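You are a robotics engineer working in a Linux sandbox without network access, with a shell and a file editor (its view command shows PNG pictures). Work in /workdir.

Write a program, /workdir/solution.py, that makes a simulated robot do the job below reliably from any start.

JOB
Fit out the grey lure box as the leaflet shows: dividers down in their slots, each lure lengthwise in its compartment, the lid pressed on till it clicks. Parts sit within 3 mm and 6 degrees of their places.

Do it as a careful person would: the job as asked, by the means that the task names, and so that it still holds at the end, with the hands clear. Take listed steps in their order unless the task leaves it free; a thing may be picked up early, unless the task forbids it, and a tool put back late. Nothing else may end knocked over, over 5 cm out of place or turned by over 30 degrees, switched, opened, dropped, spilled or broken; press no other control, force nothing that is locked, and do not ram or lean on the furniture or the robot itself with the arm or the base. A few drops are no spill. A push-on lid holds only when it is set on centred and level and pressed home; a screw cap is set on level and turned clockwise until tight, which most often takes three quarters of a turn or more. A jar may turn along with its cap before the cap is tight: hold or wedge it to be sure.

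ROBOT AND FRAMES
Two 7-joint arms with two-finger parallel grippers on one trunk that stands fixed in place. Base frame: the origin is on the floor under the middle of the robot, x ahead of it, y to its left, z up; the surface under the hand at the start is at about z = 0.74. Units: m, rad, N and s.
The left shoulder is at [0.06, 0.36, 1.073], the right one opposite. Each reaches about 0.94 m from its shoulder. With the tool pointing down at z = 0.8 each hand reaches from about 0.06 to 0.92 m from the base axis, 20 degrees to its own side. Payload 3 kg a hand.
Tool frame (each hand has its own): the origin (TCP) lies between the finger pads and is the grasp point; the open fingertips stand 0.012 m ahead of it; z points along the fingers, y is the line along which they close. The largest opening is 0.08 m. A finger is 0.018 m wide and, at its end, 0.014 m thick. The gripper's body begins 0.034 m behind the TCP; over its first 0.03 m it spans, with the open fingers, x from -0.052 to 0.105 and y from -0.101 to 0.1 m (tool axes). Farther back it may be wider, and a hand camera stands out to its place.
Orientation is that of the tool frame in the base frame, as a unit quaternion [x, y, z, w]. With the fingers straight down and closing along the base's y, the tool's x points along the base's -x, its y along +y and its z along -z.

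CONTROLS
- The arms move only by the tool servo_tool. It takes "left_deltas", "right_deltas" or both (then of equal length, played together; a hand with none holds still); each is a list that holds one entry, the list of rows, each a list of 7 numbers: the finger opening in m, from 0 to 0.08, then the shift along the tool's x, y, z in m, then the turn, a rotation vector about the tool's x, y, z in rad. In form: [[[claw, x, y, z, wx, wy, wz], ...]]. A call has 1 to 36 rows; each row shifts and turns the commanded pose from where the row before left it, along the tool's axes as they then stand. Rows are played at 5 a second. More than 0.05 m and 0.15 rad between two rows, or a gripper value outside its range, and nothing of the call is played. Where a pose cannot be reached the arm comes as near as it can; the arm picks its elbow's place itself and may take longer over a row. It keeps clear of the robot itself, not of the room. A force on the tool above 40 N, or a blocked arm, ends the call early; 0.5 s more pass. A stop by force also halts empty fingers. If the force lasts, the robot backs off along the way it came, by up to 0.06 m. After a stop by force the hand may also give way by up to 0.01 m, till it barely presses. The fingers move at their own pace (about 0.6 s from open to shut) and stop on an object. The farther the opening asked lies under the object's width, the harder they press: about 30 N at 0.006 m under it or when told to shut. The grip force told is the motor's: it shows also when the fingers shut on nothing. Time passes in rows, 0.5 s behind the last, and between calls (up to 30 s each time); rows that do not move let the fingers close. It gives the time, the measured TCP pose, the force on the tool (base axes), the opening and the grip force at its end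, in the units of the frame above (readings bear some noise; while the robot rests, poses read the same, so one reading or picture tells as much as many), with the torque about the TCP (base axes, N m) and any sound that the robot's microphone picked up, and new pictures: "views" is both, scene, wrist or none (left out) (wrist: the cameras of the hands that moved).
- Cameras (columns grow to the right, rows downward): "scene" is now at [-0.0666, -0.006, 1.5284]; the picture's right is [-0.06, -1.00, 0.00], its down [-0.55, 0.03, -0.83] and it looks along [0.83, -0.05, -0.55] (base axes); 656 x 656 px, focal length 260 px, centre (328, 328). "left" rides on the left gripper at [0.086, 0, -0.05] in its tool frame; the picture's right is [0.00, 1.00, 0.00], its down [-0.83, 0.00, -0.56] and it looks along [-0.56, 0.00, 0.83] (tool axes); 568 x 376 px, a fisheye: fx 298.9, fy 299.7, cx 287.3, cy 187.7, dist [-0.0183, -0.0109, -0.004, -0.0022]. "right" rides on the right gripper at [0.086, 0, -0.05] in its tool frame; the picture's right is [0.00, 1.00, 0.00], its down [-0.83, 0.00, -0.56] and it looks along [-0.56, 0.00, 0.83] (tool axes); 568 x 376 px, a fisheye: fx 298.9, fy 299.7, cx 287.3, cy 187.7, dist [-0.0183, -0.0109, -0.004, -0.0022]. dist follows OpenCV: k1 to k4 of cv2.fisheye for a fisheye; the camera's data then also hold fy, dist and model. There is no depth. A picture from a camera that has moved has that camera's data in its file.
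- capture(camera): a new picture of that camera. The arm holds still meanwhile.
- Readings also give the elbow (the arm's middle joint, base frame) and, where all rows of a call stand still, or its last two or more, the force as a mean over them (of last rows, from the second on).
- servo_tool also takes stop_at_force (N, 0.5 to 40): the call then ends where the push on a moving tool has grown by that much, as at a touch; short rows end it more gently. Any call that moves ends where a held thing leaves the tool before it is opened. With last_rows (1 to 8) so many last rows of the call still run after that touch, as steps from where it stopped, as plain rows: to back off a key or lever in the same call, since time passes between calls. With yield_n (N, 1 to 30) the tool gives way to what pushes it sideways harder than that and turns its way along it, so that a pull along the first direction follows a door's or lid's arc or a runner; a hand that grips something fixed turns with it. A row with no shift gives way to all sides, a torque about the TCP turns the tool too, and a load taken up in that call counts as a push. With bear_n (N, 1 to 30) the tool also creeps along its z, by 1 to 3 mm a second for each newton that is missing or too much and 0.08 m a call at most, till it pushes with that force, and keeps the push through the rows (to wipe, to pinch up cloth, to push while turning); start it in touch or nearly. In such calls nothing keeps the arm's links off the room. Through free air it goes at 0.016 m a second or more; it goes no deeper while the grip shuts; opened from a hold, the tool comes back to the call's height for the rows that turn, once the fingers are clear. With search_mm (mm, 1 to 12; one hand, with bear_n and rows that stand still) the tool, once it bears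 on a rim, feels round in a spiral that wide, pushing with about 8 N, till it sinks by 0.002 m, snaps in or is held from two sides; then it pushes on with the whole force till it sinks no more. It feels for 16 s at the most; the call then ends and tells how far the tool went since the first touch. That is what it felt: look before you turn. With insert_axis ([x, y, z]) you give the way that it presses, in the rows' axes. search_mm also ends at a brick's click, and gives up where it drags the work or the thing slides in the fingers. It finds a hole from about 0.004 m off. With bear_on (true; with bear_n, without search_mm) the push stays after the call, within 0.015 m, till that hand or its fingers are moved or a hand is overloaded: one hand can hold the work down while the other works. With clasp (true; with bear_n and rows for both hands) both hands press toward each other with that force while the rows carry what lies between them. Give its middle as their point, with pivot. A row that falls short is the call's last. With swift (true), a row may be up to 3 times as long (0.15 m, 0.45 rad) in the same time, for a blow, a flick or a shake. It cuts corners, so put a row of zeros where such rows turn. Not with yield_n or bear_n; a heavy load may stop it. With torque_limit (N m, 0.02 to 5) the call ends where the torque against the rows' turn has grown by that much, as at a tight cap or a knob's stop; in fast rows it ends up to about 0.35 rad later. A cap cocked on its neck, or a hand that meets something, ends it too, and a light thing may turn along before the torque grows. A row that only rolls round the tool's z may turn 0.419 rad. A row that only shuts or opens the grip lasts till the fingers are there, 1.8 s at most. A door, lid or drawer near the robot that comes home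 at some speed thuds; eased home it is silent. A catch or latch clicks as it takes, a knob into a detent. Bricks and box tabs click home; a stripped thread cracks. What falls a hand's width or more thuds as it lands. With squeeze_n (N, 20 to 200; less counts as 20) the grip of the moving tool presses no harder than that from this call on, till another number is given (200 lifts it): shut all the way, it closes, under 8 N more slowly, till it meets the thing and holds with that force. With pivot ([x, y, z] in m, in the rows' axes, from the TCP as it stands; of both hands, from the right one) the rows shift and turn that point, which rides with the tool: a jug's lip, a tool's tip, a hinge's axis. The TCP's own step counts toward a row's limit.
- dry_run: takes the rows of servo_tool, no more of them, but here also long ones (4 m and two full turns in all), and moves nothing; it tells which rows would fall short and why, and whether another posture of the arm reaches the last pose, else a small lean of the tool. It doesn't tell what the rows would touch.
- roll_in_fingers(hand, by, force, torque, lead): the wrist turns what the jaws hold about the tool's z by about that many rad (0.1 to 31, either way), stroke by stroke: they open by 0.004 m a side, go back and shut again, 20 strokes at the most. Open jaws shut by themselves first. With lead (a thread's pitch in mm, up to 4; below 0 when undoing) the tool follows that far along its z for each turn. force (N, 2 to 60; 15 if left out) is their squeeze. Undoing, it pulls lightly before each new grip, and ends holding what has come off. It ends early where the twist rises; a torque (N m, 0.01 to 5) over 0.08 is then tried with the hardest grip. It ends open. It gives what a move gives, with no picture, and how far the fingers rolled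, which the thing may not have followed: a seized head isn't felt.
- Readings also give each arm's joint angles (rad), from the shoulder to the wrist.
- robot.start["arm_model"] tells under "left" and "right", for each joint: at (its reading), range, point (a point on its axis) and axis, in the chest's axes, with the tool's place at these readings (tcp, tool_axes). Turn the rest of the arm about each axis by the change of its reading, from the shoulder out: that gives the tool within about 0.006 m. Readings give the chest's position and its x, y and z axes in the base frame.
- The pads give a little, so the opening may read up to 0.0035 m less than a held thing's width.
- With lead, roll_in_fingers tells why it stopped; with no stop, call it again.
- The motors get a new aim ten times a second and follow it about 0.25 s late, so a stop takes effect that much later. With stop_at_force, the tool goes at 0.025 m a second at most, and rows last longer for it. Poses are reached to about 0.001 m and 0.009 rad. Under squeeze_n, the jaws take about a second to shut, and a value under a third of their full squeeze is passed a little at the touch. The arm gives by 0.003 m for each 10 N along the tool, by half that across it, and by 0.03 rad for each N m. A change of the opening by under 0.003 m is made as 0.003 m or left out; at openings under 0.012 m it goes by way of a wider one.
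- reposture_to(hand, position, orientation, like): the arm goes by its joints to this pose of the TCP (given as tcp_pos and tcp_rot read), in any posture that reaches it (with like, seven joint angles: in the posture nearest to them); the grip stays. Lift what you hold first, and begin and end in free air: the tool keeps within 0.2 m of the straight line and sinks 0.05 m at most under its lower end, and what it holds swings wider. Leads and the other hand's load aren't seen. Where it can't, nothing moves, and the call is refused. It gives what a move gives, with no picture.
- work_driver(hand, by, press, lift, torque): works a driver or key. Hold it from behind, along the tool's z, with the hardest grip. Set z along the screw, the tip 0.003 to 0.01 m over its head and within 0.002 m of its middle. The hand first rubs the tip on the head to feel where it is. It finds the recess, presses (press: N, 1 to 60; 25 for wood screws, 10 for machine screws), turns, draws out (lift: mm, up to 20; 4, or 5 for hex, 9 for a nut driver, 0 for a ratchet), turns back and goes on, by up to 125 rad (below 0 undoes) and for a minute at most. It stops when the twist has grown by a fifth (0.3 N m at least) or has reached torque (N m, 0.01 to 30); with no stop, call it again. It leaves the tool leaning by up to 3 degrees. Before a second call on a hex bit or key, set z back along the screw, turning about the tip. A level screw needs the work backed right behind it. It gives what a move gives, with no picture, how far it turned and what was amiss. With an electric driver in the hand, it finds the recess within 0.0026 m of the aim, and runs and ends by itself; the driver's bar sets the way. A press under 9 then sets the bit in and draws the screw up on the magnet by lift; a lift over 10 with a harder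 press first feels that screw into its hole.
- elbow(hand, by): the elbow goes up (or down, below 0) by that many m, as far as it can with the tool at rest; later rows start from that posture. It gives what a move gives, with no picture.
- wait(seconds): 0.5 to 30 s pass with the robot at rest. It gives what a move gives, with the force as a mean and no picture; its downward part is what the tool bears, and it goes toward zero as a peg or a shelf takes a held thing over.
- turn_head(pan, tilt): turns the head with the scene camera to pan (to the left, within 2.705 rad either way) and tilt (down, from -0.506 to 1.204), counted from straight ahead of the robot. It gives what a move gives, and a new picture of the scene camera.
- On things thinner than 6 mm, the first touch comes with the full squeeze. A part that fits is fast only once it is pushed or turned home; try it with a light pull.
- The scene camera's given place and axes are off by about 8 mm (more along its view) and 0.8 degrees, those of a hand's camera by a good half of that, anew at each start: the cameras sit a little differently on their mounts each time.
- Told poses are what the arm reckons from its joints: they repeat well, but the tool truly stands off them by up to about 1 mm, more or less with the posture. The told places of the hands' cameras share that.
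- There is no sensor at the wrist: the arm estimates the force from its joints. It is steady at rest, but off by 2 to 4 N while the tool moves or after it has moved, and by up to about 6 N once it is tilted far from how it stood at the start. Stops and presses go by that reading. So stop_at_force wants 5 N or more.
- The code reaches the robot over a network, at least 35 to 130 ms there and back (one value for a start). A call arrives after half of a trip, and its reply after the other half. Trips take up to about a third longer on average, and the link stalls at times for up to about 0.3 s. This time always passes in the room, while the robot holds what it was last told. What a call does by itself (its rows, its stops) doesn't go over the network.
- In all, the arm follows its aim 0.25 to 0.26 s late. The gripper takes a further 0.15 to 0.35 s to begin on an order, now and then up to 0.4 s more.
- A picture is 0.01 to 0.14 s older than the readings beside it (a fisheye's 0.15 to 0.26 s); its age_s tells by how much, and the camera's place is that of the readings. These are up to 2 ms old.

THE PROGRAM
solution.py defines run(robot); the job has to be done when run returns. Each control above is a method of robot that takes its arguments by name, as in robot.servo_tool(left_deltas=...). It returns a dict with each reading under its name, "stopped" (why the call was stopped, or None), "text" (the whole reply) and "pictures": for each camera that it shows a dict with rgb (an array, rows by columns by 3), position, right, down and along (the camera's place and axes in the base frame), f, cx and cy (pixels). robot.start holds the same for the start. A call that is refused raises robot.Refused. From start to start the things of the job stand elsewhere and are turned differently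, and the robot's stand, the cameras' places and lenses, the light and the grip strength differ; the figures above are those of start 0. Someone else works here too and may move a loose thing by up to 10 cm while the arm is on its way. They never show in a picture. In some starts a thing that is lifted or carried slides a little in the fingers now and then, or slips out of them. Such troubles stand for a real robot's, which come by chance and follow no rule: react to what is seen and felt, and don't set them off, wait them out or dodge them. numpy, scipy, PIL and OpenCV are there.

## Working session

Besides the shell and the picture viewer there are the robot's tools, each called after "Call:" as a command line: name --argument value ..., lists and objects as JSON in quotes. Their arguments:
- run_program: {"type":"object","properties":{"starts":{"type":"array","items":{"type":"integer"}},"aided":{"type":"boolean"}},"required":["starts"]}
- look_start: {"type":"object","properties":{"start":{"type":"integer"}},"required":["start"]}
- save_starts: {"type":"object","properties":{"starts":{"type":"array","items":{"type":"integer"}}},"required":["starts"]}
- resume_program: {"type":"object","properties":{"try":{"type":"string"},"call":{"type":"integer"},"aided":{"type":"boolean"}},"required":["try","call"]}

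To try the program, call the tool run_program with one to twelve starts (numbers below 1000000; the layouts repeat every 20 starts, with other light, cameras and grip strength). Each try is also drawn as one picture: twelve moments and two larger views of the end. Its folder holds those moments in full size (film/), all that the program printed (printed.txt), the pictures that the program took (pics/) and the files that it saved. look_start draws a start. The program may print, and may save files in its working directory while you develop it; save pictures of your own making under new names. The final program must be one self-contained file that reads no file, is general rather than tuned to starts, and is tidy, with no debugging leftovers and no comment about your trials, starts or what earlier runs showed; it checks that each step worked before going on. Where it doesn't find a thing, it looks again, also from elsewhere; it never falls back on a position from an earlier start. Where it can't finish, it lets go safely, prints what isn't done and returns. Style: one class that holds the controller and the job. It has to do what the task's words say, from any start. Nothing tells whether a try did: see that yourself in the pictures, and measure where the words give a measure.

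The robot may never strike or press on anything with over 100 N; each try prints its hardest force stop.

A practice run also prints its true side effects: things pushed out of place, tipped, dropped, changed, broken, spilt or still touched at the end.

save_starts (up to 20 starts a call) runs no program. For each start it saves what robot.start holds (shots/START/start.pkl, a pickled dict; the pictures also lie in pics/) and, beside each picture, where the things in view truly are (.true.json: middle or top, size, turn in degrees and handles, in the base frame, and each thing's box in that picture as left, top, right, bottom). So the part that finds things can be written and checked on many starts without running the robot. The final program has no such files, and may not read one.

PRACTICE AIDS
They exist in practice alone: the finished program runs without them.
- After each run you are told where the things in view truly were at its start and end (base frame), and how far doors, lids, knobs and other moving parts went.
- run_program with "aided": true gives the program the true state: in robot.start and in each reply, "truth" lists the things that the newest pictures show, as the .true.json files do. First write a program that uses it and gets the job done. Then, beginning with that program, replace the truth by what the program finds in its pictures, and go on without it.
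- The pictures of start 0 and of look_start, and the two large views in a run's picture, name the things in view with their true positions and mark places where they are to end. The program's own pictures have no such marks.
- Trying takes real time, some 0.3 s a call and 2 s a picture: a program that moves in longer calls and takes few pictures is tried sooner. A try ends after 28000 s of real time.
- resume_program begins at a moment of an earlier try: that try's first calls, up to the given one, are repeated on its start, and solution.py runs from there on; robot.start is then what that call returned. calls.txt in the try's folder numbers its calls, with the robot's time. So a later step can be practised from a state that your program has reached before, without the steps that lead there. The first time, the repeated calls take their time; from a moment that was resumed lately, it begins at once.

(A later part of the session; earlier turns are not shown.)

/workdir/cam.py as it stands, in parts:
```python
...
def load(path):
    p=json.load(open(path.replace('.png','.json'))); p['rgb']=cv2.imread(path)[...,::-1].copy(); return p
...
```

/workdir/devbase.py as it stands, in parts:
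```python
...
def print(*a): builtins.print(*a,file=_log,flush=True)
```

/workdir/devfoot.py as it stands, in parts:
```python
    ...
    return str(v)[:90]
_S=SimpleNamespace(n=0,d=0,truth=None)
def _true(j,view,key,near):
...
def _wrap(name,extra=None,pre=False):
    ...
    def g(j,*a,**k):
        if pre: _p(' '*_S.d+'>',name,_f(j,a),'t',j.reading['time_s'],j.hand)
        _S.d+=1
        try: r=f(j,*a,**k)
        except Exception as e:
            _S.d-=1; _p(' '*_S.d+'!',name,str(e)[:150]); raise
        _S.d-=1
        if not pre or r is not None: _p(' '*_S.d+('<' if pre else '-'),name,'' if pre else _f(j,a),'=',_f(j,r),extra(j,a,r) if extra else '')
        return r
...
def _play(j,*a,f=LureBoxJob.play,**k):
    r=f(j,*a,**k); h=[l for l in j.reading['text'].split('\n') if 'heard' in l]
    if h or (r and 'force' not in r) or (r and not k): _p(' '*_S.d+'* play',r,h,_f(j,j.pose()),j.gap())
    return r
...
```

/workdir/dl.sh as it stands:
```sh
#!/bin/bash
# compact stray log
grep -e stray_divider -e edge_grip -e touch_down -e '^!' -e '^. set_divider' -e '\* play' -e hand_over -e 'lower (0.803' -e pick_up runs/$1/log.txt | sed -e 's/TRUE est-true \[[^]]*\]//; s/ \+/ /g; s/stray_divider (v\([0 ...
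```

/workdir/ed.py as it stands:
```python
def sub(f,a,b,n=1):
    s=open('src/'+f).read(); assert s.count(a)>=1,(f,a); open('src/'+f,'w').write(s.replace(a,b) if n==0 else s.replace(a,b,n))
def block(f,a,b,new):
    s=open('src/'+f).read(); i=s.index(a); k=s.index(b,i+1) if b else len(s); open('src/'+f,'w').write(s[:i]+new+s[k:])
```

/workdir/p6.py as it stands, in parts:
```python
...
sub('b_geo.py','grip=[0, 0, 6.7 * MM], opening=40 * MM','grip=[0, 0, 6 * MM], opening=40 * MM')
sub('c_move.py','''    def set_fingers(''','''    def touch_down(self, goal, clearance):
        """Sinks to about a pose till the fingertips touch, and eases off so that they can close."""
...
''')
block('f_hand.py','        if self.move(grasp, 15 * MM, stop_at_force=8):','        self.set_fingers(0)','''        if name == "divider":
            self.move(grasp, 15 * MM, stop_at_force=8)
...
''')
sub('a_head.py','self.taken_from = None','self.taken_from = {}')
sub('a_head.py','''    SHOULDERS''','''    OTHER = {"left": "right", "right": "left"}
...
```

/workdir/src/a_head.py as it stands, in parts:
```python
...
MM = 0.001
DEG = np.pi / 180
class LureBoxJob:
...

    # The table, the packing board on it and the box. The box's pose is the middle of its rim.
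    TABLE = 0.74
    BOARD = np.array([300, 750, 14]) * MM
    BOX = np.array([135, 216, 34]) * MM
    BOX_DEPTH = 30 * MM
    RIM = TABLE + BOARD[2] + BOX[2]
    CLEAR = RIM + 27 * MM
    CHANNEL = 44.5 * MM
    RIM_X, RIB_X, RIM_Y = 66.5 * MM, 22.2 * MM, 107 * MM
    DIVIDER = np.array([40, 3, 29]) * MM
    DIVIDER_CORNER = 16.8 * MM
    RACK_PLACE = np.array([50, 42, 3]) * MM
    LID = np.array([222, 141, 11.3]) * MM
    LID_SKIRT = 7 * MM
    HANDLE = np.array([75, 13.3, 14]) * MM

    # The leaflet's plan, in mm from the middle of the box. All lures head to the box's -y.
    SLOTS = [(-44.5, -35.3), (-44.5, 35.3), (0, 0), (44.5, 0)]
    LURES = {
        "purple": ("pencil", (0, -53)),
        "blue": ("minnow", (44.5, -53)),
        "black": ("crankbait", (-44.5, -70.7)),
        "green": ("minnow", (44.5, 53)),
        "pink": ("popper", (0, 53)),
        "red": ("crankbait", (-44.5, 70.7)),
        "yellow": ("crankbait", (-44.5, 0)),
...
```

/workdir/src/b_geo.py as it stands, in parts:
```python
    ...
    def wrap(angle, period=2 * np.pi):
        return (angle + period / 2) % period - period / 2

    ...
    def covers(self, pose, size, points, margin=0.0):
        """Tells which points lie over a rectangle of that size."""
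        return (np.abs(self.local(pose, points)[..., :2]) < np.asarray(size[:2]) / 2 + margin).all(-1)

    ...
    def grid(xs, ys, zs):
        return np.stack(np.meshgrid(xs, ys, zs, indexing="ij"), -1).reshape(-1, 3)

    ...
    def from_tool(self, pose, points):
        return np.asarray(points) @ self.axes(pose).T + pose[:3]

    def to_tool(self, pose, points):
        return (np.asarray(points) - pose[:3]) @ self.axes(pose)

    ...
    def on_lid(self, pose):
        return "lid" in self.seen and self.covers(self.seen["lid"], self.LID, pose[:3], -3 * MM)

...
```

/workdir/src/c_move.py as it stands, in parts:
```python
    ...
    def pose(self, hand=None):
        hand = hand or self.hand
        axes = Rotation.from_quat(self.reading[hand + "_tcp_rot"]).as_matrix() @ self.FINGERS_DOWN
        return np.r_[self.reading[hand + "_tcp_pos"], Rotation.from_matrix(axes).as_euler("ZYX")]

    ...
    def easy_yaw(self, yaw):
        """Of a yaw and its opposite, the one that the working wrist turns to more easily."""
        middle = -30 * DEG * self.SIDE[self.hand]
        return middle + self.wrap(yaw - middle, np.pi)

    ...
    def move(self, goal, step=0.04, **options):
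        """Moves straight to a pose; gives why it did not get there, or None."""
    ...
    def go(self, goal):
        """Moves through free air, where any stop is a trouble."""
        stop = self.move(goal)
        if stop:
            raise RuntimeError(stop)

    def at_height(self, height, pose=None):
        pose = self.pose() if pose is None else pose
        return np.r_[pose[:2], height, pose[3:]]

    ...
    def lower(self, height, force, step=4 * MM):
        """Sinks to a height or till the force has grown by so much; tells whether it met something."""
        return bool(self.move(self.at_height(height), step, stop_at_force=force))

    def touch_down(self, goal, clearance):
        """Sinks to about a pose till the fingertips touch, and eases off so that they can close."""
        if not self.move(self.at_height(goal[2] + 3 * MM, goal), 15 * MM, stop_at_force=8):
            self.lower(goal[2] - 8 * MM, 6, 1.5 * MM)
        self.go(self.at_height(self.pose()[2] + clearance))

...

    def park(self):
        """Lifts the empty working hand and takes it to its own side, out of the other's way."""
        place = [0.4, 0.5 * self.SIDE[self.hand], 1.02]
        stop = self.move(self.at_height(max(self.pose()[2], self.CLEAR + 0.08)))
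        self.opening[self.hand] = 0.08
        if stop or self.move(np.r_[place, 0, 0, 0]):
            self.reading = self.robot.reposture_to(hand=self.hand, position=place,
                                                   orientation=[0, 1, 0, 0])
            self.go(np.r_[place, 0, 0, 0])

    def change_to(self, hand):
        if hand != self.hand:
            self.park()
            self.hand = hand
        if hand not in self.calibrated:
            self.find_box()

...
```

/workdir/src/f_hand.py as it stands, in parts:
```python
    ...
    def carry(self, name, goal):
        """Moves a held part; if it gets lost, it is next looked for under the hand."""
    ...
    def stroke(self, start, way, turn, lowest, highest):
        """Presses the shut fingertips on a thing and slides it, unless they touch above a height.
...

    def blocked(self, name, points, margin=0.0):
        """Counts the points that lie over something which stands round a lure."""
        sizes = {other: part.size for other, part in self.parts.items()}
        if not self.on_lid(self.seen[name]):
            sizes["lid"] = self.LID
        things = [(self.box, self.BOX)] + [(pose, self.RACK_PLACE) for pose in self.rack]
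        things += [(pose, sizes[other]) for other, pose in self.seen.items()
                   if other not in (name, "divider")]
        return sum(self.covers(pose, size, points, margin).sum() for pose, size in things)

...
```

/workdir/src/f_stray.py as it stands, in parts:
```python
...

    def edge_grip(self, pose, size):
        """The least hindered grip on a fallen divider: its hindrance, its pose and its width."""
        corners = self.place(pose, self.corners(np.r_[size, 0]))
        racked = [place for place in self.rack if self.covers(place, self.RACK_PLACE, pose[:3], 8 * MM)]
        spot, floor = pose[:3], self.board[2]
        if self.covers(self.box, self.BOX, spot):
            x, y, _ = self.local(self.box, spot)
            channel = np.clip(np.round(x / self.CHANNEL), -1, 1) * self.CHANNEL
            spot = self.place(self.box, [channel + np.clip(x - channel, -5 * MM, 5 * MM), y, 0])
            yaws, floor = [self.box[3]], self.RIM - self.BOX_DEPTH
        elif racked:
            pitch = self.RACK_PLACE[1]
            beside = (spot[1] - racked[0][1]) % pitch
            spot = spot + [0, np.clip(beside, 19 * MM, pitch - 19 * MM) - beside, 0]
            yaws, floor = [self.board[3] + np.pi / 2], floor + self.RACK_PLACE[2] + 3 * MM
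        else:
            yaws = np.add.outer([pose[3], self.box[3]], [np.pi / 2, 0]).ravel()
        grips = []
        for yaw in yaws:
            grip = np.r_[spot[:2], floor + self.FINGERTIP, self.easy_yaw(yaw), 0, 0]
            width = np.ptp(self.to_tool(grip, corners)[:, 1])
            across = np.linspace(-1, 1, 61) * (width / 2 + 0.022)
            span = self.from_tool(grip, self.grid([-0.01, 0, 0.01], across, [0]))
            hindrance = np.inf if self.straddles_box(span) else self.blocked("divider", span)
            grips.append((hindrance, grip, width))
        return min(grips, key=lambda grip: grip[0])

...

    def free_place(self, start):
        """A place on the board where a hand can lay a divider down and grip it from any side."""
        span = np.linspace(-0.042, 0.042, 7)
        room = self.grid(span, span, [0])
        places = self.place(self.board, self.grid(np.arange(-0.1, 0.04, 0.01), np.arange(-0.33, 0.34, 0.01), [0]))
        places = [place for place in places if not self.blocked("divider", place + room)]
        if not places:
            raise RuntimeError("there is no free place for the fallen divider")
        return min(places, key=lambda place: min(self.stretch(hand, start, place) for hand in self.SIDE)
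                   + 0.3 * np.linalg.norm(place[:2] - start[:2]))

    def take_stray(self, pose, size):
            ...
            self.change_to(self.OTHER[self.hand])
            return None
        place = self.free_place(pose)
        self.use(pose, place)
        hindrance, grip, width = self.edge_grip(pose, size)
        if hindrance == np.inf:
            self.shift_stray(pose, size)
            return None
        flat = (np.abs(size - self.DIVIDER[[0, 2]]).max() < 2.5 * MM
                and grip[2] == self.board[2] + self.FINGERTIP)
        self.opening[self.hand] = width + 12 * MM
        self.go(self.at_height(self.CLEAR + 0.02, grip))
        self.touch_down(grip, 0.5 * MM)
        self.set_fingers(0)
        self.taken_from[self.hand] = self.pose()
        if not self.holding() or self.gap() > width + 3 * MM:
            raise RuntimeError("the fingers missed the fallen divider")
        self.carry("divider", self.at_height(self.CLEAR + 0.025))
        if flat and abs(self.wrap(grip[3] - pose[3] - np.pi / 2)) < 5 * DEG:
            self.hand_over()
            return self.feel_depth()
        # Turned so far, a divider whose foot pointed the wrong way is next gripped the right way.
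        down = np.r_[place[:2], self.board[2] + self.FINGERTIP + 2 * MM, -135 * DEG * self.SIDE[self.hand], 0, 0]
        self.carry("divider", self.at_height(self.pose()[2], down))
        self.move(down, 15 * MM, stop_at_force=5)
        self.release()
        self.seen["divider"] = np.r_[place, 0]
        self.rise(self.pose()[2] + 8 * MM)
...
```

```bash
cd /workdir && sed -i "s/-e pick_up/-e pick_up -e '> shift' -e 'lower (0.766'/" dl.sh; f(){ ./dl.sh $1 | grep -v -e '< set_divider = False' | awk '/ - S[0-9]/{last=$0; next} /EG/{if(eg++)next} /set_divider/{eg=0} {if(last)print last; last=""; print}' | sed 's/> set_divider ([^t]*t/> t/'; }; echo == 2; f 037_start2 | head -16; echo == 11; f 037_start11 | head -60; echo == 4; f 037_start4 | tail -n +12
```

```text
== 2
- pick_up (divider, [ -71. -162.9 771.5 -0.2]) = [ -66.2 -165.3 771.5 -0.9] gap 0.0020
> t 41.7 left
 - stray_divider (v11) = ([ -55.7 -118.6 757. 178. ], [48.4 13.4]) rel.box [ -61. -113.] yaw -91.0 tilt 0 z [0.754, 0.783]
 - stray_divider (v12) = ([ -57.2 -110.6 757. 178.6], [49.1 6.4]) rel.box [ -61. -113.] yaw -91.0 tilt 0 z [0.754, 0.783]
 - stray_divider (v13) = ([ -57.2 -112.6 757. 180. ], [49. 5.]) rel.box [ -61. -113.] yaw -91.0 tilt 0 z [0.754, 0.783]
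> t 66.6 right
 - stray_divider (v20) = ([ -54.8 -119.3 757. 179.1], [48.7 14.6]) rel.box [ -61. -113.] yaw -91.0 tilt 0 z [0.754, 0.783]
 - stray_divider (v21) = ([ -57.1 -110.8 757. 180. ], [50. 8.]) rel.box [ -61. -113.] yaw -91.0 tilt 0 z [0.754, 0.783]
 - stray_divider (v22) = ([ -56.8 -112.3 757. 180. ], [49.5 7. ]) rel.box [ -61. -113.] yaw -91.0 tilt 0 z [0.754, 0.783]
 - EG = (inf, [ -56.8 -112.3 766. 90. 0. 0. ], 0.0495) 
 > shift_stray ([ -56.8 -112.3 757. 180. ], [49.5 7. ]) t 75.3 right
 - lower (0.766, 5, 0.003) = True at [ -64.1 -111.7 800.2 0.3 -0.2 -0. ] F [-0.5, -0.2, -0.4] 
> t 86.7 right
 - stray_divider (v24) = ([ -53.3 -117.8 757. 180. ], [49. 14.5]) rel.box [ -59. -112.] yaw -91.0 tilt 0 z [0.754, 0.783]
 - stray_divider (v25) = ([ -55.5 -110.2 757. 178.5], [49.6 7.4]) rel.box [ -59. -112.] yaw -91.0 tilt 0 z [0.754, 0.783]
 - stray_divider (v26) = ([ -55. -111.9 757. 177.9], [49.6 6.5]) rel.box [ -59. -112.] yaw -91.0 tilt 0 z [0.754, 0.783]
== 11
- pick_up (divider, [ -67. -166.5 771.5 180.3]) = [ -66.1 -164.9 771.5 179.1] gap 0.0020
> t 39.7 left
 - stray_divider (v10) = ([-41.2 -79. 757. 269.9], [34.5 29.5]) rel.box [-43. -83.] yaw 101.0 tilt 90 z [0.758, 0.761]
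 - stray_divider (v11) = ([-42.9 -83.8 757. 269.9], [43. 31.]) rel.box [-43. -83.] yaw 101.0 tilt 90 z [0.758, 0.761]
 - stray_divider (v12) = ([-42.9 -84. 757. 269.9], [42.5 31. ]) rel.box [-43. -83.] yaw 101.0 tilt 90 z [0.758, 0.761]
> t 65.2 right
 - stray_divider (v19) = ([-42.5 -77.8 757. 269.9], [34.5 30.5]) rel.box [-43. -83.] yaw 101.0 tilt 90 z [0.758, 0.761]
 - stray_divider (v20) = ([-43.5 -83.6 757. 269.9], [41. 30.5]) rel.box [-43. -83.] yaw 101.0 tilt 90 z [0.758, 0.761]
 - stray_divider (v21) = ([-43.2 -82.8 757. 269.9], [41.5 30. ]) rel.box [-43. -83.] yaw 101.0 tilt 90 z [0.758, 0.761]
 - EG = (inf, [-43.2 -82.8 770. 0.1 0. 0. ], 0.04159) 
 > shift_stray ([-43.2 -82.8 757. 269.9], [41.5 30. ]) t 79.9 left
 - lower (0.766, 5, 0.003) = True at [-42.3 -75.4 773.2 0.1 0. -0.2] F [-1.8, -2.7, 2.2] 
> t 93.9 left
 - stray_divider (v23) = ([-42.7 -56.2 757. 269.9], [42. 30.]) rel.box [-44. -55.] yaw 9.0 tilt 90 z [0.758, 0.761]
 - stray_divider (v24) = ([-43.5 -56.4 757. 269.9], [41.5 31.5]) rel.box [-44. -55.] yaw 9.0 tilt 90 z [0.758, 0.761]
 - stray_divider (v25) = ([-44. -57.2 757. 269.9], [41. 31.5]) rel.box [-44. -55.] yaw 9.0 tilt 90 z [0.758, 0.761]
 - EG = (183, [-44. -57.2 770. -0.1 0. 0. ], 0.04102) 
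 - TD at [-44.7 -56.4 770.4 0. -0.1 0. ]
> t 124.1 left
 - stray_divider (v27) = ([ 56. 159.9 757. 134.9], [41.4 31.1]) rel.box [ 56. 160.] yaw 2.0 tilt 90 z [0.754, 0.757]
 - stray_divider (v28) = ([ 55.2 160.1 757. 134.9], [40.7 29.7]) rel.box [ 56. 160.] yaw 2.0 tilt 90 z [0.754, 0.757]
 - stray_divider (v29) = ([ 55.5 159.6 757. 134.9], [41. 30.1]) rel.box [ 56. 160.] yaw 2.0 tilt 90 z [0.754, 0.757]
 - EG = (0, [ 55.5 159.6 766. 44.9 0. 0. ], 0.04101) 
 - TD at [ 55.5 159.9 766.5 44.7 0.2 -0.2]
> t 160.3 left
 - stray_divider (v31) = ([ 57.2 159.4 757. 314.9], [41.7 31.1]) rel.box [ 57. 160.] yaw -45.0 tilt 90 z [0.754, 0.757]
 - stray_divider (v32) = ([ 56.6 158.8 757. 314.9], [41. 30.1]) rel.box [ 57. 160.] yaw -45.0 tilt 90 z [0.754, 0.757]
 - stray_divider (v33) = ([ 56.9 159.3 757. 314.9], [40.7 29.7]) rel.box [ 57. 160.] yaw -45.0 tilt 90 z [0.754, 0.757]
 - EG = (0, [ 56.9 159.3 766. 44.9 0. 0. ], 0.04066) 
 - TD at [ 57.1 159. 766.5 44.8 -0.3 0. ]
 > hand_over () t 182.9 left
 - lower (0.803, 5, 0.0015) = True at [-21.1 -69.8 815.8 0. -0.2 0. ] F [-1.3, 1.3, 3.2] 
< set_divider = True 
- pick_up (divider, [ -67.9 -206. 771.5 -1.3]) = [ -67.9 -206.6 771.5 -1. ] gap 0.0020
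> t 251.0 right
 - stray_divider (v42) = ([-41.8 -59.4 757. 89.9], [36.5 27.5]) rel.box [-47. -57.] yaw 123.0 tilt 90 z [0.758, 0.761]
 - stray_divider (v43) = ([-46.3 -58.1 757. 262.2], [40.3 30.5]) rel.box [-47. -57.] yaw 123.0 tilt 90 z [0.758, 0.761]
 - stray_divider (v44) = ([-46. -58.4 757. 262.1], [39.9 30.3]) rel.box [-47. -57.] yaw 123.0 tilt 90 z [0.758, 0.761]
 - EG = (inf, [-46. -58.4 770. 0.1 0. 0. ], 0.0437) 
 > shift_stray ([-46. -58.4 757. 262.1], [39.9 30.3]) t 267.0 left
 - lower (0.766, 5, 0.003) = True at [-44.9 -51.2 777.1 0.1 -0.1 -0.2] F [0.5, -4.9, 1.8] 
> t 280.8 left
! set_divider the box is not where it was last seen
> t 291.6 left
 - stray_divider (v48) = ([-46.8 -58.5 757. 85.5], [40.8 30.6]) rel.box [-49. -59.] yaw -166.0 tilt 90 z [0.758, 0.761]
 - stray_divider (v49) = ([-49.2 -59.3 757. 261.2], [42.5 31.1]) rel.box [-49. -59.] yaw -166.0 tilt 90 z [0.758, 0.761]
 - stray_divider (v50) = ([-49. -58.2 757. 260.1], [42.4 31. ]) rel.box [-49. -59.] yaw -166.0 tilt 90 z [0.758, 0.761]
 - EG = (inf, [-49. -58.2 770. -2.9 0. 0. ], 0.04585) 
 > shift_stray ([-49. -58.2 757. 260.1], [42.4 31. ]) t 302.0 left
 - lower (0.766, 5, 0.003) = True at [-48.6 -51.3 774.1 -2.7 0. 0.1] F [-1.4, -4.0, 0.9] 
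> t 315.4 left
 - stray_divider (v52) = ([-50.1 -57.1 757. 259.6], [41.9 31.1]) rel.box [-51. -61.] yaw -168.0 tilt 90 z [0.758, 0.761]
 - stray_divider (v53) = ([-50.9 -59.4 757. 258.6], [42.2 30.6]) rel.box [-51. -61.] yaw -168.0 tilt 90 z [0.758, 0.761]
 - stray_divider (v54) = ([-51.2 -59.4 757. 258.2], [42.4 30.9]) rel.box [-51. -61.] yaw -168.0 tilt 90 z [0.758, 0.761]
 - EG = (inf, [-51.2 -59.4 770. -5.5 0. 0. ], 0.04557) 
 > shift_stray ([-51.2 -59.4 757. 258.2], [42.4 30.9]) t 323.7 left
 - lower (0.766, 5, 0.003) = True at [-50.5 -51.6 772.6 -5.4 0.3 -0. ] F [-1.0, -2.1, 2.8] 
> t 336.8 left
 - stray_divider (v56) = ([-52.6 -56.9 757. 256.7], [42. 31.3]) rel.box [-54. -60.] yaw -171.0 tilt 90 z [0.758, 0.761]
 - stray_divider (v57) = ([-53. -58.3 757. 256.5], [42.2 30.8]) rel.box [-54. -60.] yaw -171.0 tilt 90 z [0.758, 0.761]
== 4
> t 97.3 right
 - stray_divider (v23) = ([ 56.1 -274.9 757. 225.1], [41. 30.8]) rel.box [ 56. -274.] yaw 55.0 tilt 90 z [0.754, 0.757]
 - stray_divider (v24) = ([ 55. -275.1 757. 224.3], [40.9 29.9]) rel.box [ 56. -274.] yaw 55.0 tilt 90 z [0.754, 0.757]
 - stray_divider (v25) = ([ 55.2 -274.3 757. 225.1], [40.7 30.1]) rel.box [ 56. -274.] yaw 55.0 tilt 90 z [0.754, 0.757]
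 - EG = (0, [ 55.2 -274.3 766. -44.9 0. 0. ], 0.04066) 
 - TD at [ 55. -273.9 766.4 -44.9 -0.2 0.2]
 > hand_over () t 120.1 right
 - lower (0.803, 5, 0.0015) = True at [-21.6 70. 815.2 -0. -0.1 0.1] F [-0.8, 0.0, 0.1] 
< set_divider = True 
- pick_up (divider, [ -66. -204.3 771.5 -1.2]) = [ -65.9 -205.6 771.5 -0.6] gap 0.0019
> t 188.5 right
 - stray_divider (v32) = ([ -55.7 -162.9 757. 180.1], [48.5 16. ]) rel.box [ -61. -156.] yaw -90.0 tilt 0 z [0.757, 0.786]
 - stray_divider (v33) = ([ -58.2 -153.9 757. 358.7], [49.6 5.9]) rel.box [ -61. -156.] yaw -90.0 tilt 0 z [0.757, 0.786]
 - stray_divider (v34) = ([ -57.2 -155.8 757. 179.2], [49.5 4.8]) rel.box [ -61. -156.] yaw -90.0 tilt 0 z [0.757, 0.786]
 - EG = (65, [ -57.2 -144.9 772. 90.1 0. 0. ], 0.0496) 
 - TD at [ -57.8 -144.8 769.3 90.3 -0. 0.3]
! set_divider the fingers missed the fallen divider
> t 219.4 right
 - stray_divider (v37) = ([ -55.1 -163.9 757. 180.1], [48.5 18. ]) rel.box [ -60. -157.] yaw -90.0 tilt 6 z [0.757, 0.786]
 - stray_divider (v38) = ([ -57.9 -155.2 757. 180.1], [49. 4.5]) rel.box [ -60. -157.] yaw -90.0 tilt 6 z [0.757, 0.786]
 - stray_divider (v39) = ([ -56.7 -156.9 757. 180.1], [49.5 6. ]) rel.box [ -60. -157.] yaw -90.0 tilt 6 z [0.757, 0.786]
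 - EG = (64, [ -56.7 -144.5 772. 90.1 0. 0. ], 0.0495) 
 - TD at [ -56.6 -144.9 769.6 90.3 0. -0.2]
> t 251.7 right
 - stray_divider (v41) = ([ 57.1 -277. 757. 45.1], [40.7 30.4]) rel.box [ 57. -277.] yaw 159.0 tilt 90 z [0.754, 0.757]
 - stray_divider (v42) = ([ 56.8 -277.9 757. 45.1], [41. 29.7]) rel.box [ 57. -277.] yaw 159.0 tilt 90 z [0.754, 0.757]
 - stray_divider (v43) = ([ 56.9 -277. 757. 45.1], [41. 30.1]) rel.box [ 57. -277.] yaw 159.0 tilt 90 z [0.754, 0.757]
 - EG = (0, [ 56.9 -277. 766. -44.9 0. 0. ], 0.04101) 
 - TD at [ 56.5 -276.8 766.3 -44.9 0.3 0. ]
> t 288.5 right
 - stray_divider (v45) = ([ 61. -281. 757. 225.1], [40.7 30.4]) rel.box [ 60. -280.] yaw -125.0 tilt 90 z [0.754, 0.757]
 - stray_divider (v46) = ([ 60.5 -279.5 757. 225.1], [40.7 29.7]) rel.box [ 60. -280.] yaw -125.0 tilt 90 z [0.754, 0.757]
 - stray_divider (v47) = ([ 60. -279.5 757. 225.1], [40.7 29.7]) rel.box [ 60. -280.] yaw -125.0 tilt 90 z [0.754, 0.757]
 - EG = (0, [ 60. -279.5 766. -44.9 0. 0. ], 0.04066) 
 - TD at [ 60.3 -279.3 766.6 -44.9 -0.2 -0.2]
 > hand_over () t 311.5 right
 - lower (0.803, 5, 0.0015) = True at [-21.8 69.4 816.9 -0.5 0.2 -0.1] F [-2.7, 0.3, 0.1] 
< set_divider = True 
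- pick_up (divider, [ -66.6 -247.9 771.5 0.2]) = [ -65.9 -249.5 771.5 -0.9] gap 0.0019
> t 380.5 right
 - stray_divider (v54) = ([ -30.1 -120.7 757. 0.1], [43.5 4. ]) rel.box [ -33. -116.] yaw -90.0 tilt 25 z [0.754, 0.781]
 - stray_divider (v55) = ([ -30.6 -114. 757. 0.1], [48.5 17.5]) rel.box [ -33. -116.] yaw -90.0 tilt 25 z [0.754, 0.781]
 - stray_divider (v56) = ([ -30.1 -114.7 757. 0.1], [48.5 16. ]) rel.box [ -33. -116.] yaw -90.0 tilt 25 z [0.754, 0.781]
 - EG = (inf, [ -30.1 -114.7 766. 90.1 0. 0. ], 0.0485) 
 > shift_stray ([ -30.1 -114.7 757. 0.1], [48.5 16. ]) t 389.7 right
 - lower (0.766, 5, 0.003) = True at [ -29.5 -121.9 792.9 -0.5 0.2 0.1] F [-0.8, 0.6, 0.4] 
> t 401.3 right
 - stray_divider (v58) = ([ -31.5 -138.6 757. 180.1], [41. 33.]) rel.box [ -33. -137.] yaw -93.0 tilt 83 z [0.754, 0.76]
 - stray_divider (v59) = ([ -32.3 -137.3 757. 177.5], [41.6 30.3]) rel.box [ -33. -137.] yaw -93.0 tilt 83 z [0.754, 0.76]
 - stray_divider (v60) = ([ -32.3 -137.5 757. 178.6], [41.2 30.6]) rel.box [ -33. -137.] yaw -93.0 tilt 83 z [0.754, 0.76]
 - EG = (25, [ -32.3 -137.5 766. 88.6 0. 0. ], 0.0412) 
 - TD at [ -32.7 -137.3 766.6 88.4 0. 0.2]
> t 431.9 right
 - stray_divider (v62) = ([ 61.6 -290.8 757. 223.7], [41.3 30.9]) rel.box [ 61. -290.] yaw 54.0 tilt 90 z [0.754, 0.757]
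 - stray_divider (v63) = ([ 61. -289.4 757. 223.9], [41. 30.]) rel.box [ 61. -290.] yaw 54.0 tilt 90 z [0.754, 0.757]
 - stray_divider (v64) = ([ 60.9 -289.7 757. 223.8], [40.9 29.9]) rel.box [ 61. -290.] yaw 54.0 tilt 90 z [0.754, 0.757]
 - EG = (0, [ 60.9 -289.7 766. -46.2 0. 0. ], 0.04095) 
 - TD at [ 61. -288.8 766.5 -46.5 0.1 -0. ]
 > hand_over () t 454.8 right
 ! hand_over the arm fell short
! set_divider the arm fell short
> t 505.5 left
 - stray_divider (v67) = ([ 0.3 -76.8 757. 180.1], [42.5 19.5]) rel.box [ 0. -87.] yaw -88.0 tilt 90 z [0.758, 0.761]
 - stray_divider (v68) = ([ -0.1 -88.3 757. 0.1], [42.5 34.5]) rel.box [ 0. -87.] yaw -88.0 tilt 90 z [0.758, 0.761]
 - stray_divider (v69) = ([ 0.6 -85.8 757. 0.1], [42. 31.5]) rel.box [ 0. -87.] yaw -88.0 tilt 90 z [0.758, 0.761]
 - EG = (inf, [ 0.6 -85.8 770. 0.1 0. 0. ], 0.03154) 
 > shift_stray ([ 0.6 -85.8 757. 0.1], [42. 31.5]) t 521.8 right
 - lower (0.766, 5, 0.003) = True at [ 0.4 -77.5 773. 0.5 -0.1 0.2] F [1.5, -0.2, -0.2] 
> t 535.1 right
 - stray_divider (v71) = ([ 3.9 -61.6 757. 0.1], [36.5 30.5]) rel.box [ 0. -63.] yaw -19.0 tilt 90 z [0.758, 0.761]
 - stray_divider (v72) = ([ -0.6 -62.6 757. 0.1], [43.5 30.5]) rel.box [ 0. -63.] yaw -19.0 tilt 90 z [0.758, 0.761]
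 - stray_divider (v73) = ([ 0.3 -62.4 757. 358.7], [42.4 30.4]) rel.box [ 0. -63.] yaw -19.0 tilt 90 z [0.758, 0.761]
 - EG = (183, [ 0.3 -62.4 770. -0.2 0. 0. ], 0.03112) 
 - TD at [ 0.9 -62.5 772.4 -0.2 0.1 -0.2]
! set_divider the fingers missed the fallen divider
> t 561.6 right
 - stray_divider (v76) = None 
 - stray_divider (v77) = None 
 - stray_divider (v78) = None 
 - pick_up (divider, [ -63.7 -289.9 771.5 -0.3]) = [ -61.9 -292.1 771.5 -1.1] gap 0.0020
< set_divider = True 
```

```bash
cd /workdir && grep -n -A8 'hand_over () t 454' runs/037_start4/log.txt | cut -c1-200; awk '$0 ~ /./' runs/037_start4/calls.txt | sed -n '280,312p' | cut -c1-260
```

```text
177:  > hand_over () t 454.8 right
178-  ! hand_over the arm fell short
179- ! take_stray the arm fell short
180-! set_divider the arm fell short
181-> withdraw () t 484.0 left
182- - lower (0.783, 8) = True at [ -1.3 -80.8 811.1   0.2  -0.1 -17.8] F [-1.1, 1.7, 0.4] 
183-> find_box () t 500.9 left
184-< find_box  = v65 
185-> set_divider ((0, 0)) t 505.5 left
280 446.1 s servo_tool
281 449.5 s servo_tool
282 451.2 s servo_tool
283 452.1 s servo_tool
284 453.6 s servo_tool
285 454.8 s servo_tool
286 459.1 s servo_tool
287 461.9 s servo_tool
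288 466.2 s servo_tool
289 468.3 s servo_tool
290 469.2 s servo_tool
291 472.4 s servo_tool
292 473.5 s servo_tool
293 474.5 s servo_tool
294 475.8 s servo_tool
295 478.6 s servo_tool
296 479.5 s servo_tool
297 482.7 s servo_tool
298 484.0 s servo_tool
299 484.9 s servo_tool
300 485.9 s servo_tool
301 486.8 s servo_tool
302 487.6 s servo_tool
303 488.3 s servo_tool
304 494.5 s servo_tool
305 495.4 s servo_tool
306 496.8 s servo_tool
307 500.9 s servo_tool
308 505.5 s servo_tool
309 505.6 s capture
310 509.2 s servo_tool
311 509.3 s capture
312 510.5 s servo_tool
```

```bash
cd /workdir && cat > solution.py <<'E'
def run(robot):
    print(robot.start['text'])
    print(robot.dry_run(left_deltas=[[[0,0,0,0,-0.1,0,0]]*3])['text'])
    print(robot.dry_run(left_deltas=[[[0,0,0,0,0.1,0,0]]*3])['text'])
E
```

```text
(no output)
```

Call:
resume_program --try "037_start4" --call 298

```text
start 4: the program ran to its end; ended at 484 s after 2 calls; force stops 0; side effects: divider2 is still touched; picture: runs/038_start4/film.png
truly, at the start (base frame, m): orange divider middle [0.508, -0.215, 0.771], turned -90.0 degrees; orange divider middle [0.508, -0.257, 0.771], turned -90.0 degrees; orange divider middle [0.508, -0.299, 0.771], turned -90.0 degrees; orange divider middle [0.508, -0.341, 0.771], turned -90.0 degrees; green minnow lure middle [0.63, -0.245, 0.762], turned -75.0 degrees; blue minnow lure middle [0.705, 0.01, 0.762], turned -75.0 degrees; pink popper lure middle [0.575, -0.245, 0.763], turned -88.0 degrees; purple pencil lure middle [0.705, -0.12, 0.762], turned -74.0 degrees; red crankbait lure middle [0.575, -0.355, 0.763], turned -80.0 degrees; yellow crankbait lure middle [0.725, 0.12, 0.763], turned -80.0 degrees; black crankbait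 lure middle [0.685, -0.245, 0.763], turned -80.0 degrees; clear lid middle [0.557, 0.187, 0.767], turned 91.0 degrees; grey lure box middle [0.575, -0.05, 0.771], turned -90.0 degrees; lure packing board middle [0.62, -0.05, 0.753], turned -90.0 degrees; lure box leaflet middle [0.918, -0.063, 0.873], turned -91.0 degrees
truly, at the end (base frame, m): orange divider middle [0.53, -0.084, 0.772], turned 90.0 degrees; orange divider middle [0.529, -0.014, 0.772], turned -90.0 degrees; orange divider middle [0.572, -0.135, 0.903], turned 90.0 degrees; orange divider middle [0.508, -0.341, 0.771], turned -90.0 degrees; green minnow lure middle [0.63, -0.245, 0.762], turned -74.0 degrees; blue minnow lure middle [0.705, 0.01, 0.762], turned -74.0 degrees; pink popper lure middle [0.575, -0.245, 0.763], turned -88.0 degrees; purple pencil lure middle [0.705, -0.12, 0.762], turned -74.0 degrees; red crankbait lure middle [0.574, -0.355, 0.763], turned -82.0 degrees; yellow crankbait lure middle [0.725, 0.12, 0.763], turned -80.0 degrees; black crankbait lure middle [0.685, -0.245, 0.763], turned -80.0 degrees; clear lid middle [0.557, 0.187, 0.767], turned 91.0 degrees; grey lure box middle [0.574, -0.049, 0.771], turned -90.0 degrees; lure packing board middle [0.62, -0.05, 0.753], turned -90.0 degrees; lure box leaflet middle [0.918, -0.063, 0.873], turned -91.0 degrees
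time_s: 484.0
left_tcp_pos: [0.5716, -0.1318, 0.9153]
left_tcp_rot: [0.001, 0.988, -0.154, 0.001]
left_force: [-2.5, 1.3, -1.5]
left_ft_torque: [-0.22, -0.29, -0.04]
left_finger_gap: 0.0019
left_grip_force: 37.6
left_joint angles: [2.859, -1.473, -1.62, 1.635, -1.405, 1.215, 1.33]
left_elbow: [0.3849, 0.3689, 1.0999]
left hand out of reach, approached as far as the arm can: row 3 (row 3: joint 1 at its end (1 is at the shoulder); short by 0.0 m and 0.052 rad)
right_tcp_pos: [0.4006, -0.5005, 1.0206]
right_tcp_rot: [-0.001, 1.0, -0.003, 0.002]
right_force: [-0.5, -0.9, -0.6]
right_ft_torque: [0.31, -0.23, -0.08]
right_finger_gap: 0.08
right_grip_force: 0.1
right_joint angles: [-1.545, -1.026, 1.058, 2.634, 0.878, 1.314, -1.094]
right_elbow: [0.125, -0.1091, 1.271]
left joints allow a turn about the tool's z of: [4.887, -0.698]
chest position: [-0.0, 0.0001, 1.0732]
chest axes: [[1.0, 0.0001, 0.0001], [-0.0001, 1.0, -0.0001], [-0.0001, 0.0001, 1.0]]
head pan, tilt: [-0.017, 0.707]
left hand would fall short: row 1, 2, 3 (row 1: joint 1 at its end (1 is at the shoulder); short by 0.001 m and 0.087 rad; another posture of the arm reaches the last pose)
every row is in reach
```

```bash
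cd /workdir && cat > solution.py <<'E'
def run(robot):
    print([ (j['at'],j['range']) for j in robot.start['arm_model']['left']['joints']] if 'arm_model' in robot.start else list(robot.start))
    for h in ('left','right'):
        r=robot.elbow(hand=h,by=0.3)
        print([l for l in r['text'].split('\n') if h in l or 'time' in l or 'elbow' in l])
    print(robot.dry_run(left_deltas=[[[0,0,0,0,-0.1,0,0]]*3])['text'])
    r=robot.elbow(hand='left',by=0.3); print([l for l in r['text'].split('\n') if 'left_j' in l or 'time' in l or 'elbow' in l])
E
python3 - <<'E'
import pickle
s=pickle.load(open('/workdir/shots/0/start.pkl','rb')); m=s['arm_model']['left']; print(m.keys() if isinstance(m,dict) else m); print([k for k in s]); print([(j['range']) for j in (m['joints'] if 'joints' in m else m)])
E
```

```text
dict_keys(['at', 'range', 'point', 'axis', 'slides', 'tcp', 'tool_axes'])
['stopped', 'text', 'time_s', 'left_tcp_pos', 'left_tcp_rot', 'left_force', 'left_ft_torque', 'left_finger_gap', 'left_grip_force', 'left_joint angles', 'left_elbow', 'right_tcp_pos', 'right_tcp_rot', 'right_force', 'right_ft_torque', 'right_finger_gap', 'right_grip_force', 'right_joint angles', 'right_elbow', 'chest position', 'chest axes', 'head pan, tilt', 'pictures', 'arm_model']Traceback (most recent call last):
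  File "<stdin>", line 2, in <module>
TypeError: string indices must be integers, not 'str'
```

Call:
resume_program --try "037_start4" --call 298

```text
start 4: the program crashed; ended at 484 s after 0 calls; force stops 0; side effects: divider2 is still touched; picture: runs/039_start4/film.png
truly, at the start (base frame, m): orange divider middle [0.508, -0.215, 0.771], turned -90.0 degrees; orange divider middle [0.508, -0.257, 0.771], turned -90.0 degrees; orange divider middle [0.508, -0.299, 0.771], turned -90.0 degrees; orange divider middle [0.508, -0.341, 0.771], turned -90.0 degrees; green minnow lure middle [0.63, -0.245, 0.762], turned -75.0 degrees; blue minnow lure middle [0.705, 0.01, 0.762], turned -75.0 degrees; pink popper lure middle [0.575, -0.245, 0.763], turned -88.0 degrees; purple pencil lure middle [0.705, -0.12, 0.762], turned -74.0 degrees; red crankbait lure middle [0.575, -0.355, 0.763], turned -80.0 degrees; yellow crankbait lure middle [0.725, 0.12, 0.763], turned -80.0 degrees; black crankbait lure middle [0.685, -0.245, 0.763], turned -80.0 degrees; clear lid middle [0.557, 0.187, 0.767], turned 91.0 degrees; grey lure box middle [0.575, -0.05, 0.771], turned -90.0 degrees; lure packing board middle [0.62, -0.05, 0.753], turned -90.0 degrees; lure box leaflet middle [0.918, -0.063, 0.873], turned -91.0 degrees
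truly, at the end (base frame, m): orange divider middle [0.53, -0.084, 0.772], turned 90.0 degrees; orange divider middle [0.529, -0.014, 0.772], turned -90.0 degrees; orange divider middle [0.572, -0.135, 0.903], turned 90.0 degrees; orange divider middle [0.508, -0.341, 0.771], turned -90.0 degrees; green minnow lure middle [0.63, -0.245, 0.762], turned -74.0 degrees; blue minnow lure middle [0.705, 0.01, 0.762], turned -74.0 degrees; pink popper lure middle [0.575, -0.245, 0.763], turned -88.0 degrees; purple pencil lure middle [0.705, -0.12, 0.762], turned -74.0 degrees; red crankbait lure middle [0.574, -0.355, 0.763], turned -82.0 degrees; yellow crankbait lure middle [0.725, 0.12, 0.763], turned -80.0 degrees; black crankbait lure middle [0.685, -0.245, 0.763], turned -80.0 degrees; clear lid middle [0.557, 0.187, 0.767], turned 91.0 degrees; grey lure box middle [0.574, -0.049, 0.771], turned -90.0 degrees; lure packing board middle [0.62, -0.05, 0.753], turned -90.0 degrees; lure box leaflet middle [0.918, -0.063, 0.873], turned -91.0 degrees
Traceback (most recent call last):
  File "solution.py", line 2, in run
    print([ (j['at'],j['range']) for j in robot.start['arm_model']['left']['joints']] if 'arm_model' in robot.start else list(robot.start))
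                                          ~~~~~~~~~~~~~~~~~~~~~~~~~~~~~~~~^^^^^^^^^^
KeyError: 'joints'
```

```bash
cd /workdir && sed -i '2d' solution.py && python3 - <<'E'
import pickle
s=pickle.load(open('/workdir/shots/0/start.pkl','rb')); m=s['arm_model']['left']; print(m['range'])
E
```

```text
[[-2.86234, 2.86234], [-1.72788, 1.72788], [-2.86234, 2.86234], [0.10472, 3.03687], [-2.86234, 2.86234], [-0.57596, 3.12414], [-3.64774, 2.07694]]
```

Call:
resume_program --try "037_start4" --call 298

```text
start 4: the program ran to its end; ended at 488 s after 4 calls; force stops 0; side effects: divider2 is still touched; picture: runs/040_start4/film.png
truly, at the start (base frame, m): orange divider middle [0.508, -0.215, 0.771], turned -90.0 degrees; orange divider middle [0.508, -0.257, 0.771], turned -90.0 degrees; orange divider middle [0.508, -0.299, 0.771], turned -90.0 degrees; orange divider middle [0.508, -0.341, 0.771], turned -90.0 degrees; green minnow lure middle [0.63, -0.245, 0.762], turned -75.0 degrees; blue minnow lure middle [0.705, 0.01, 0.762], turned -75.0 degrees; pink popper lure middle [0.575, -0.245, 0.763], turned -88.0 degrees; purple pencil lure middle [0.705, -0.12, 0.762], turned -74.0 degrees; red crankbait lure middle [0.575, -0.355, 0.763], turned -80.0 degrees; yellow crankbait lure middle [0.725, 0.12, 0.763], turned -80.0 degrees; black crankbait lure middle [0.685, -0.245, 0.763], turned -80.0 degrees; clear lid middle [0.557, 0.187, 0.767], turned 91.0 degrees; grey lure box middle [0.575, -0.05, 0.771], turned -90.0 degrees; lure packing board middle [0.62, -0.05, 0.753], turned -90.0 degrees; lure box leaflet middle [0.918, -0.063, 0.873], turned -91.0 degrees
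truly, at the end (base frame, m): orange divider middle [0.53, -0.084, 0.772], turned 90.0 degrees; orange divider middle [0.529, -0.014, 0.772], turned -90.0 degrees; orange divider middle [0.572, -0.135, 0.903], turned 90.0 degrees; orange divider middle [0.508, -0.341, 0.771], turned -90.0 degrees; green minnow lure middle [0.63, -0.245, 0.762], turned -74.0 degrees; blue minnow lure middle [0.705, 0.01, 0.762], turned -74.0 degrees; pink popper lure middle [0.575, -0.245, 0.763], turned -88.0 degrees; purple pencil lure middle [0.705, -0.12, 0.762], turned -74.0 degrees; red crankbait lure middle [0.574, -0.355, 0.763], turned -82.0 degrees; yellow crankbait lure middle [0.725, 0.12, 0.763], turned -80.0 degrees; black crankbait lure middle [0.685, -0.245, 0.763], turned -80.0 degrees; clear lid middle [0.557, 0.187, 0.767], turned 91.0 degrees; grey lure box middle [0.574, -0.049, 0.771], turned -90.0 degrees; lure packing board middle [0.62, -0.05, 0.753], turned -90.0 degrees; lure box leaflet middle [0.918, -0.063, 0.873], turned -91.0 degrees
['time_s: 484.8', 'left_tcp_pos: [0.5716, -0.1319, 0.9153]', 'left_tcp_rot: [0.002, 0.988, -0.155, 0.001]', 'left_force: [-2.1, 1.1, -1.4]', 'left_ft_torque: [-0.21, -0.24, -0.01]', 'left_finger_gap: 0.0019', 'left_grip_force: 37.6', 'left_joint angles: [2.859, -1.473, -1.621, 1.635, -1.403, 1.211, 1.328]', 'left_elbow: [0.3849, 0.3689, 1.0999]', 'left hand out of reach, approached as far as the arm can: row 1', 'right_elbow: [0.125, -0.1091, 1.271]']
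['time_s: 486.7', 'left_elbow: [0.3849, 0.3689, 1.0999]', 'right_tcp_pos: [0.4007, -0.5007, 1.0206]', 'right_tcp_rot: [-0.002, 1.0, -0.003, 0.001]', 'right_force: [0.0, -0.5, 1.4]', 'right_ft_torque: [0.03, -0.04, 0.14]', 'right_finger_gap: 0.08', 'right_grip_force: 0.2', 'right_joint angles: [-0.696, -0.518, 0.309, 2.704, 0.182, 0.939, -0.536]', 'right_elbow: [0.0079, -0.2838, 1.386]', 'right hand out of reach, approached as far as the arm can: row 1']
left hand would fall short: row 1, 2, 3 (row 1: joint 1 at its end (1 is at the shoulder); short by 0.001 m and 0.087 rad; another posture of the arm reaches the last pose)
['time_s: 487.6', 'left_joint angles: [2.857, -1.473, -1.621, 1.635, -1.403, 1.211, 1.328]', 'left_elbow: [0.3849, 0.3689, 1.0999]', 'right_elbow: [0.0079, -0.2838, 1.386]']
```

```bash
cd /workdir && python3 - <<'E'
from ed import *
block('c_move.py','    def park','    def change_to','''    def park(self):
        """Takes the empty working hand up and to its own side, in the arm's first posture."""
        place = [0.4, 0.5 * self.SIDE[self.hand], 1.02]
        stop = self.move(self.at_height(max(self.pose()[2], self.CLEAR + 0.08)))
        self.opening[self.hand] = 0.08
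        stop = stop or self.move(np.r_[place, 0, 0, 0])
        posture, first = (list(reading[self.hand + "_joint angles"])
                          for reading in (self.reading, self.robot.start))
        if stop or abs(posture[2] - first[2]) > 0.8:
            self.reading = self.robot.reposture_to(hand=self.hand, position=place,
                                                   orientation=[0, 1, 0, 0], like=first)
            self.go(np.r_[place, 0, 0, 0])

''')
sub('a_head.py','SLOTS = [(-44.5, -35.3), (-44.5, 35.3), (0, 0), (44.5, 0)]','SLOTS = [(44.5, 0), (0, 0), (-44.5, 35.3), (-44.5, -35.3)]')
block('f_stray.py','    def edge_grip','    def free_place','''    def catches_fixtures(self, span):
        """Tells whether fingers that close over these points meet a wall or an upright divider."""
        walls = [(self.box + np.r_[self.place(self.box, [x, y, 0]) - self.box[:3], 0], size)
                 for side in (1, -1) for x, y, size in (
                     (side * self.RIM_X, 0, [3 * MM, self.BOX[1]]),
                     (side * self.RIB_X, 0, [3 * MM, self.BOX[1]]),
                     (0, side * self.RIM_Y, [self.BOX[0], 3 * MM]))]
        upright = [(pose, self.DIVIDER) for pose in self.racked + [*map(self.slot_pose, self.filled)]]
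        return any(self.covers(pose, size, span).any() for pose, size in walls + upright)

    def edge_grip(self, pose, size):
        """The least hindered grip on a fallen divider: its hindrance, its pose and its width."""
        corners = self.place(pose, self.corners(np.r_[size, 0]))
        grips = []
        for rank, yaw in enumerate(np.add.outer([pose[3], self.box[3]], [np.pi / 2, 0]).ravel()):
            middle = np.r_[pose[:2], self.board[2] + self.FINGERTIP, self.easy_yaw(yaw), 0, 0]
            breadth, width = np.ptp(self.to_tool(middle, corners)[:, :2], axis=0)
            span = self.grid(np.linspace(-0.01, 0.01, 9),
                             np.linspace(-1, 1, 41) * (width / 2 + 0.022), [0])
            for aside in np.linspace(-1, 1, 11) * (breadth / 2 + 4 * MM):
                grip = np.r_[self.from_tool(middle, [aside, 0, 0]), middle[3:]]
                points = self.from_tool(grip, span)
                hindrance = self.blocked("divider", points, fixtures=False) + abs(aside) / MM + rank
                grips.append((np.inf if self.catches_fixtures(points) else hindrance, grip, width))
        return min(grips, key=lambda grip: grip[0])

    def shift_stray(self, pose, size):
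        """Slides a fallen divider under the shut fingertips to where it can be gripped."""
        lengths = np.outer([15, 25, 35], [1, -1]).ravel() * MM
        ways = self.grid([0], lengths, [0])
        if not self.covers(self.box, self.BOX, pose[:3]):
            ways = np.r_[ways, self.grid(lengths, [0], [0])]
        ways = [way for way in self.place(self.box, ways) - self.box[:3]
                if not self.catches_fixtures(np.linspace(pose[:3], pose[:3] + way, 20))
                and self.edge_grip(pose + np.r_[way * 0.8, 0], size)[0] < np.inf]
        if not ways:
            raise RuntimeError("there is no room to grip the fallen divider")
        way = min(ways, key=np.linalg.norm)
        self.stroke(pose[:3] + way / 3, way, 0, self.board[2] + self.FINGERTIP, np.inf)

''')
sub('f_stray.py','''        flat = (np.abs(size - self.DIVIDER[[0, 2]]).max() < 2.5 * MM
                and grip[2] == self.board[2] + self.FINGERTIP)
''','')
sub('f_stray.py','''        self.carry("divider", self.at_height(self.CLEAR + 0.025))
        if flat and abs(self.wrap(grip[3] - pose[3] - np.pi / 2)) < 5 * DEG:
''','''        flat = np.abs(size - self.DIVIDER[[0, 2]]).max() < 2.5 * MM and self.pose()[2] < grip[2] + 2 * MM
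        self.carry("divider", self.at_height(self.CLEAR + 0.025))
        if flat and np.allclose(grip[:2], pose[:2]) and abs(self.wrap(grip[3] - pose[3] - np.pi / 2)) < DEG:
''')
sub('f_stray.py','''        self.touch_down(grip, 0.5 * MM)
''','''        self.touch_down(grip, 0.5 * MM, self.RACK_HEIGHT)
''')
sub('a_head.py','''    RACK_PLACE = np.array([50, 42, 3]) * MM
''','''    RACK_PLACE = np.array([50, 42, 13]) * MM
''')
sub('f_stray.py','self.RACK_HEIGHT','self.RACK_PLACE[2]')
block('c_move.py','    def touch_down','        self.go(self.at_height(self.pose()[2] + clearance))','''    def touch_down(self, goal, clearance, doubt=0.0):
        """Sinks to about a pose till the fingertips touch, and eases off so that they can close."""
        if not self.move(self.at_height(goal[2] + doubt + 3 * MM, goal), 15 * MM, stop_at_force=8):
            self.lower(goal[2] - 8 * MM, 6, 1.5 * MM)
''')
block('f_hand.py','    def blocked','        return sum(self.covers(pose, size','''    def blocked(self, name, points, margin=0.0, fixtures=True):
        """Counts the points that lie over another loose part, or over the box or the rack."""
        sizes = {other: part.size for other, part in self.parts.items()}
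        if not self.on_lid(self.seen[name]):
            sizes["lid"] = self.LID
        things = [(pose, sizes[other]) for other, pose in self.seen.items()
                  if other not in (name, "divider")]
        if fixtures:
            things += [(self.box, self.BOX)] + [(pose, self.RACK_PLACE) for pose in self.rack]
''')
sub('a_head.py','''    CHANNEL = 44.5 * MM
''','')
E
python3 - <<'E'
s=open('/workdir/devfoot.py').read()
s=s.replace("""'t',j.reading['time_s'],j.hand)""","""'t',j.reading['time_s'],j.hand,'q',np.array(j.reading[j.hand+'_joint angles'])[:3],'max q1 %.2f'%_S.q)""").replace("truth=None)","truth=None,q=0)",1)
s=s.replace("""    if h or (r and""","""    _S.q=max(_S.q,abs(j.reading[j.hand+'_joint angles'][0]))
    if h or (r and""")
open('/workdir/devfoot.py','w').write(s)
E
grep -n CHANNEL src/*.py; ./dev.sh
```

```text
(no output)
```

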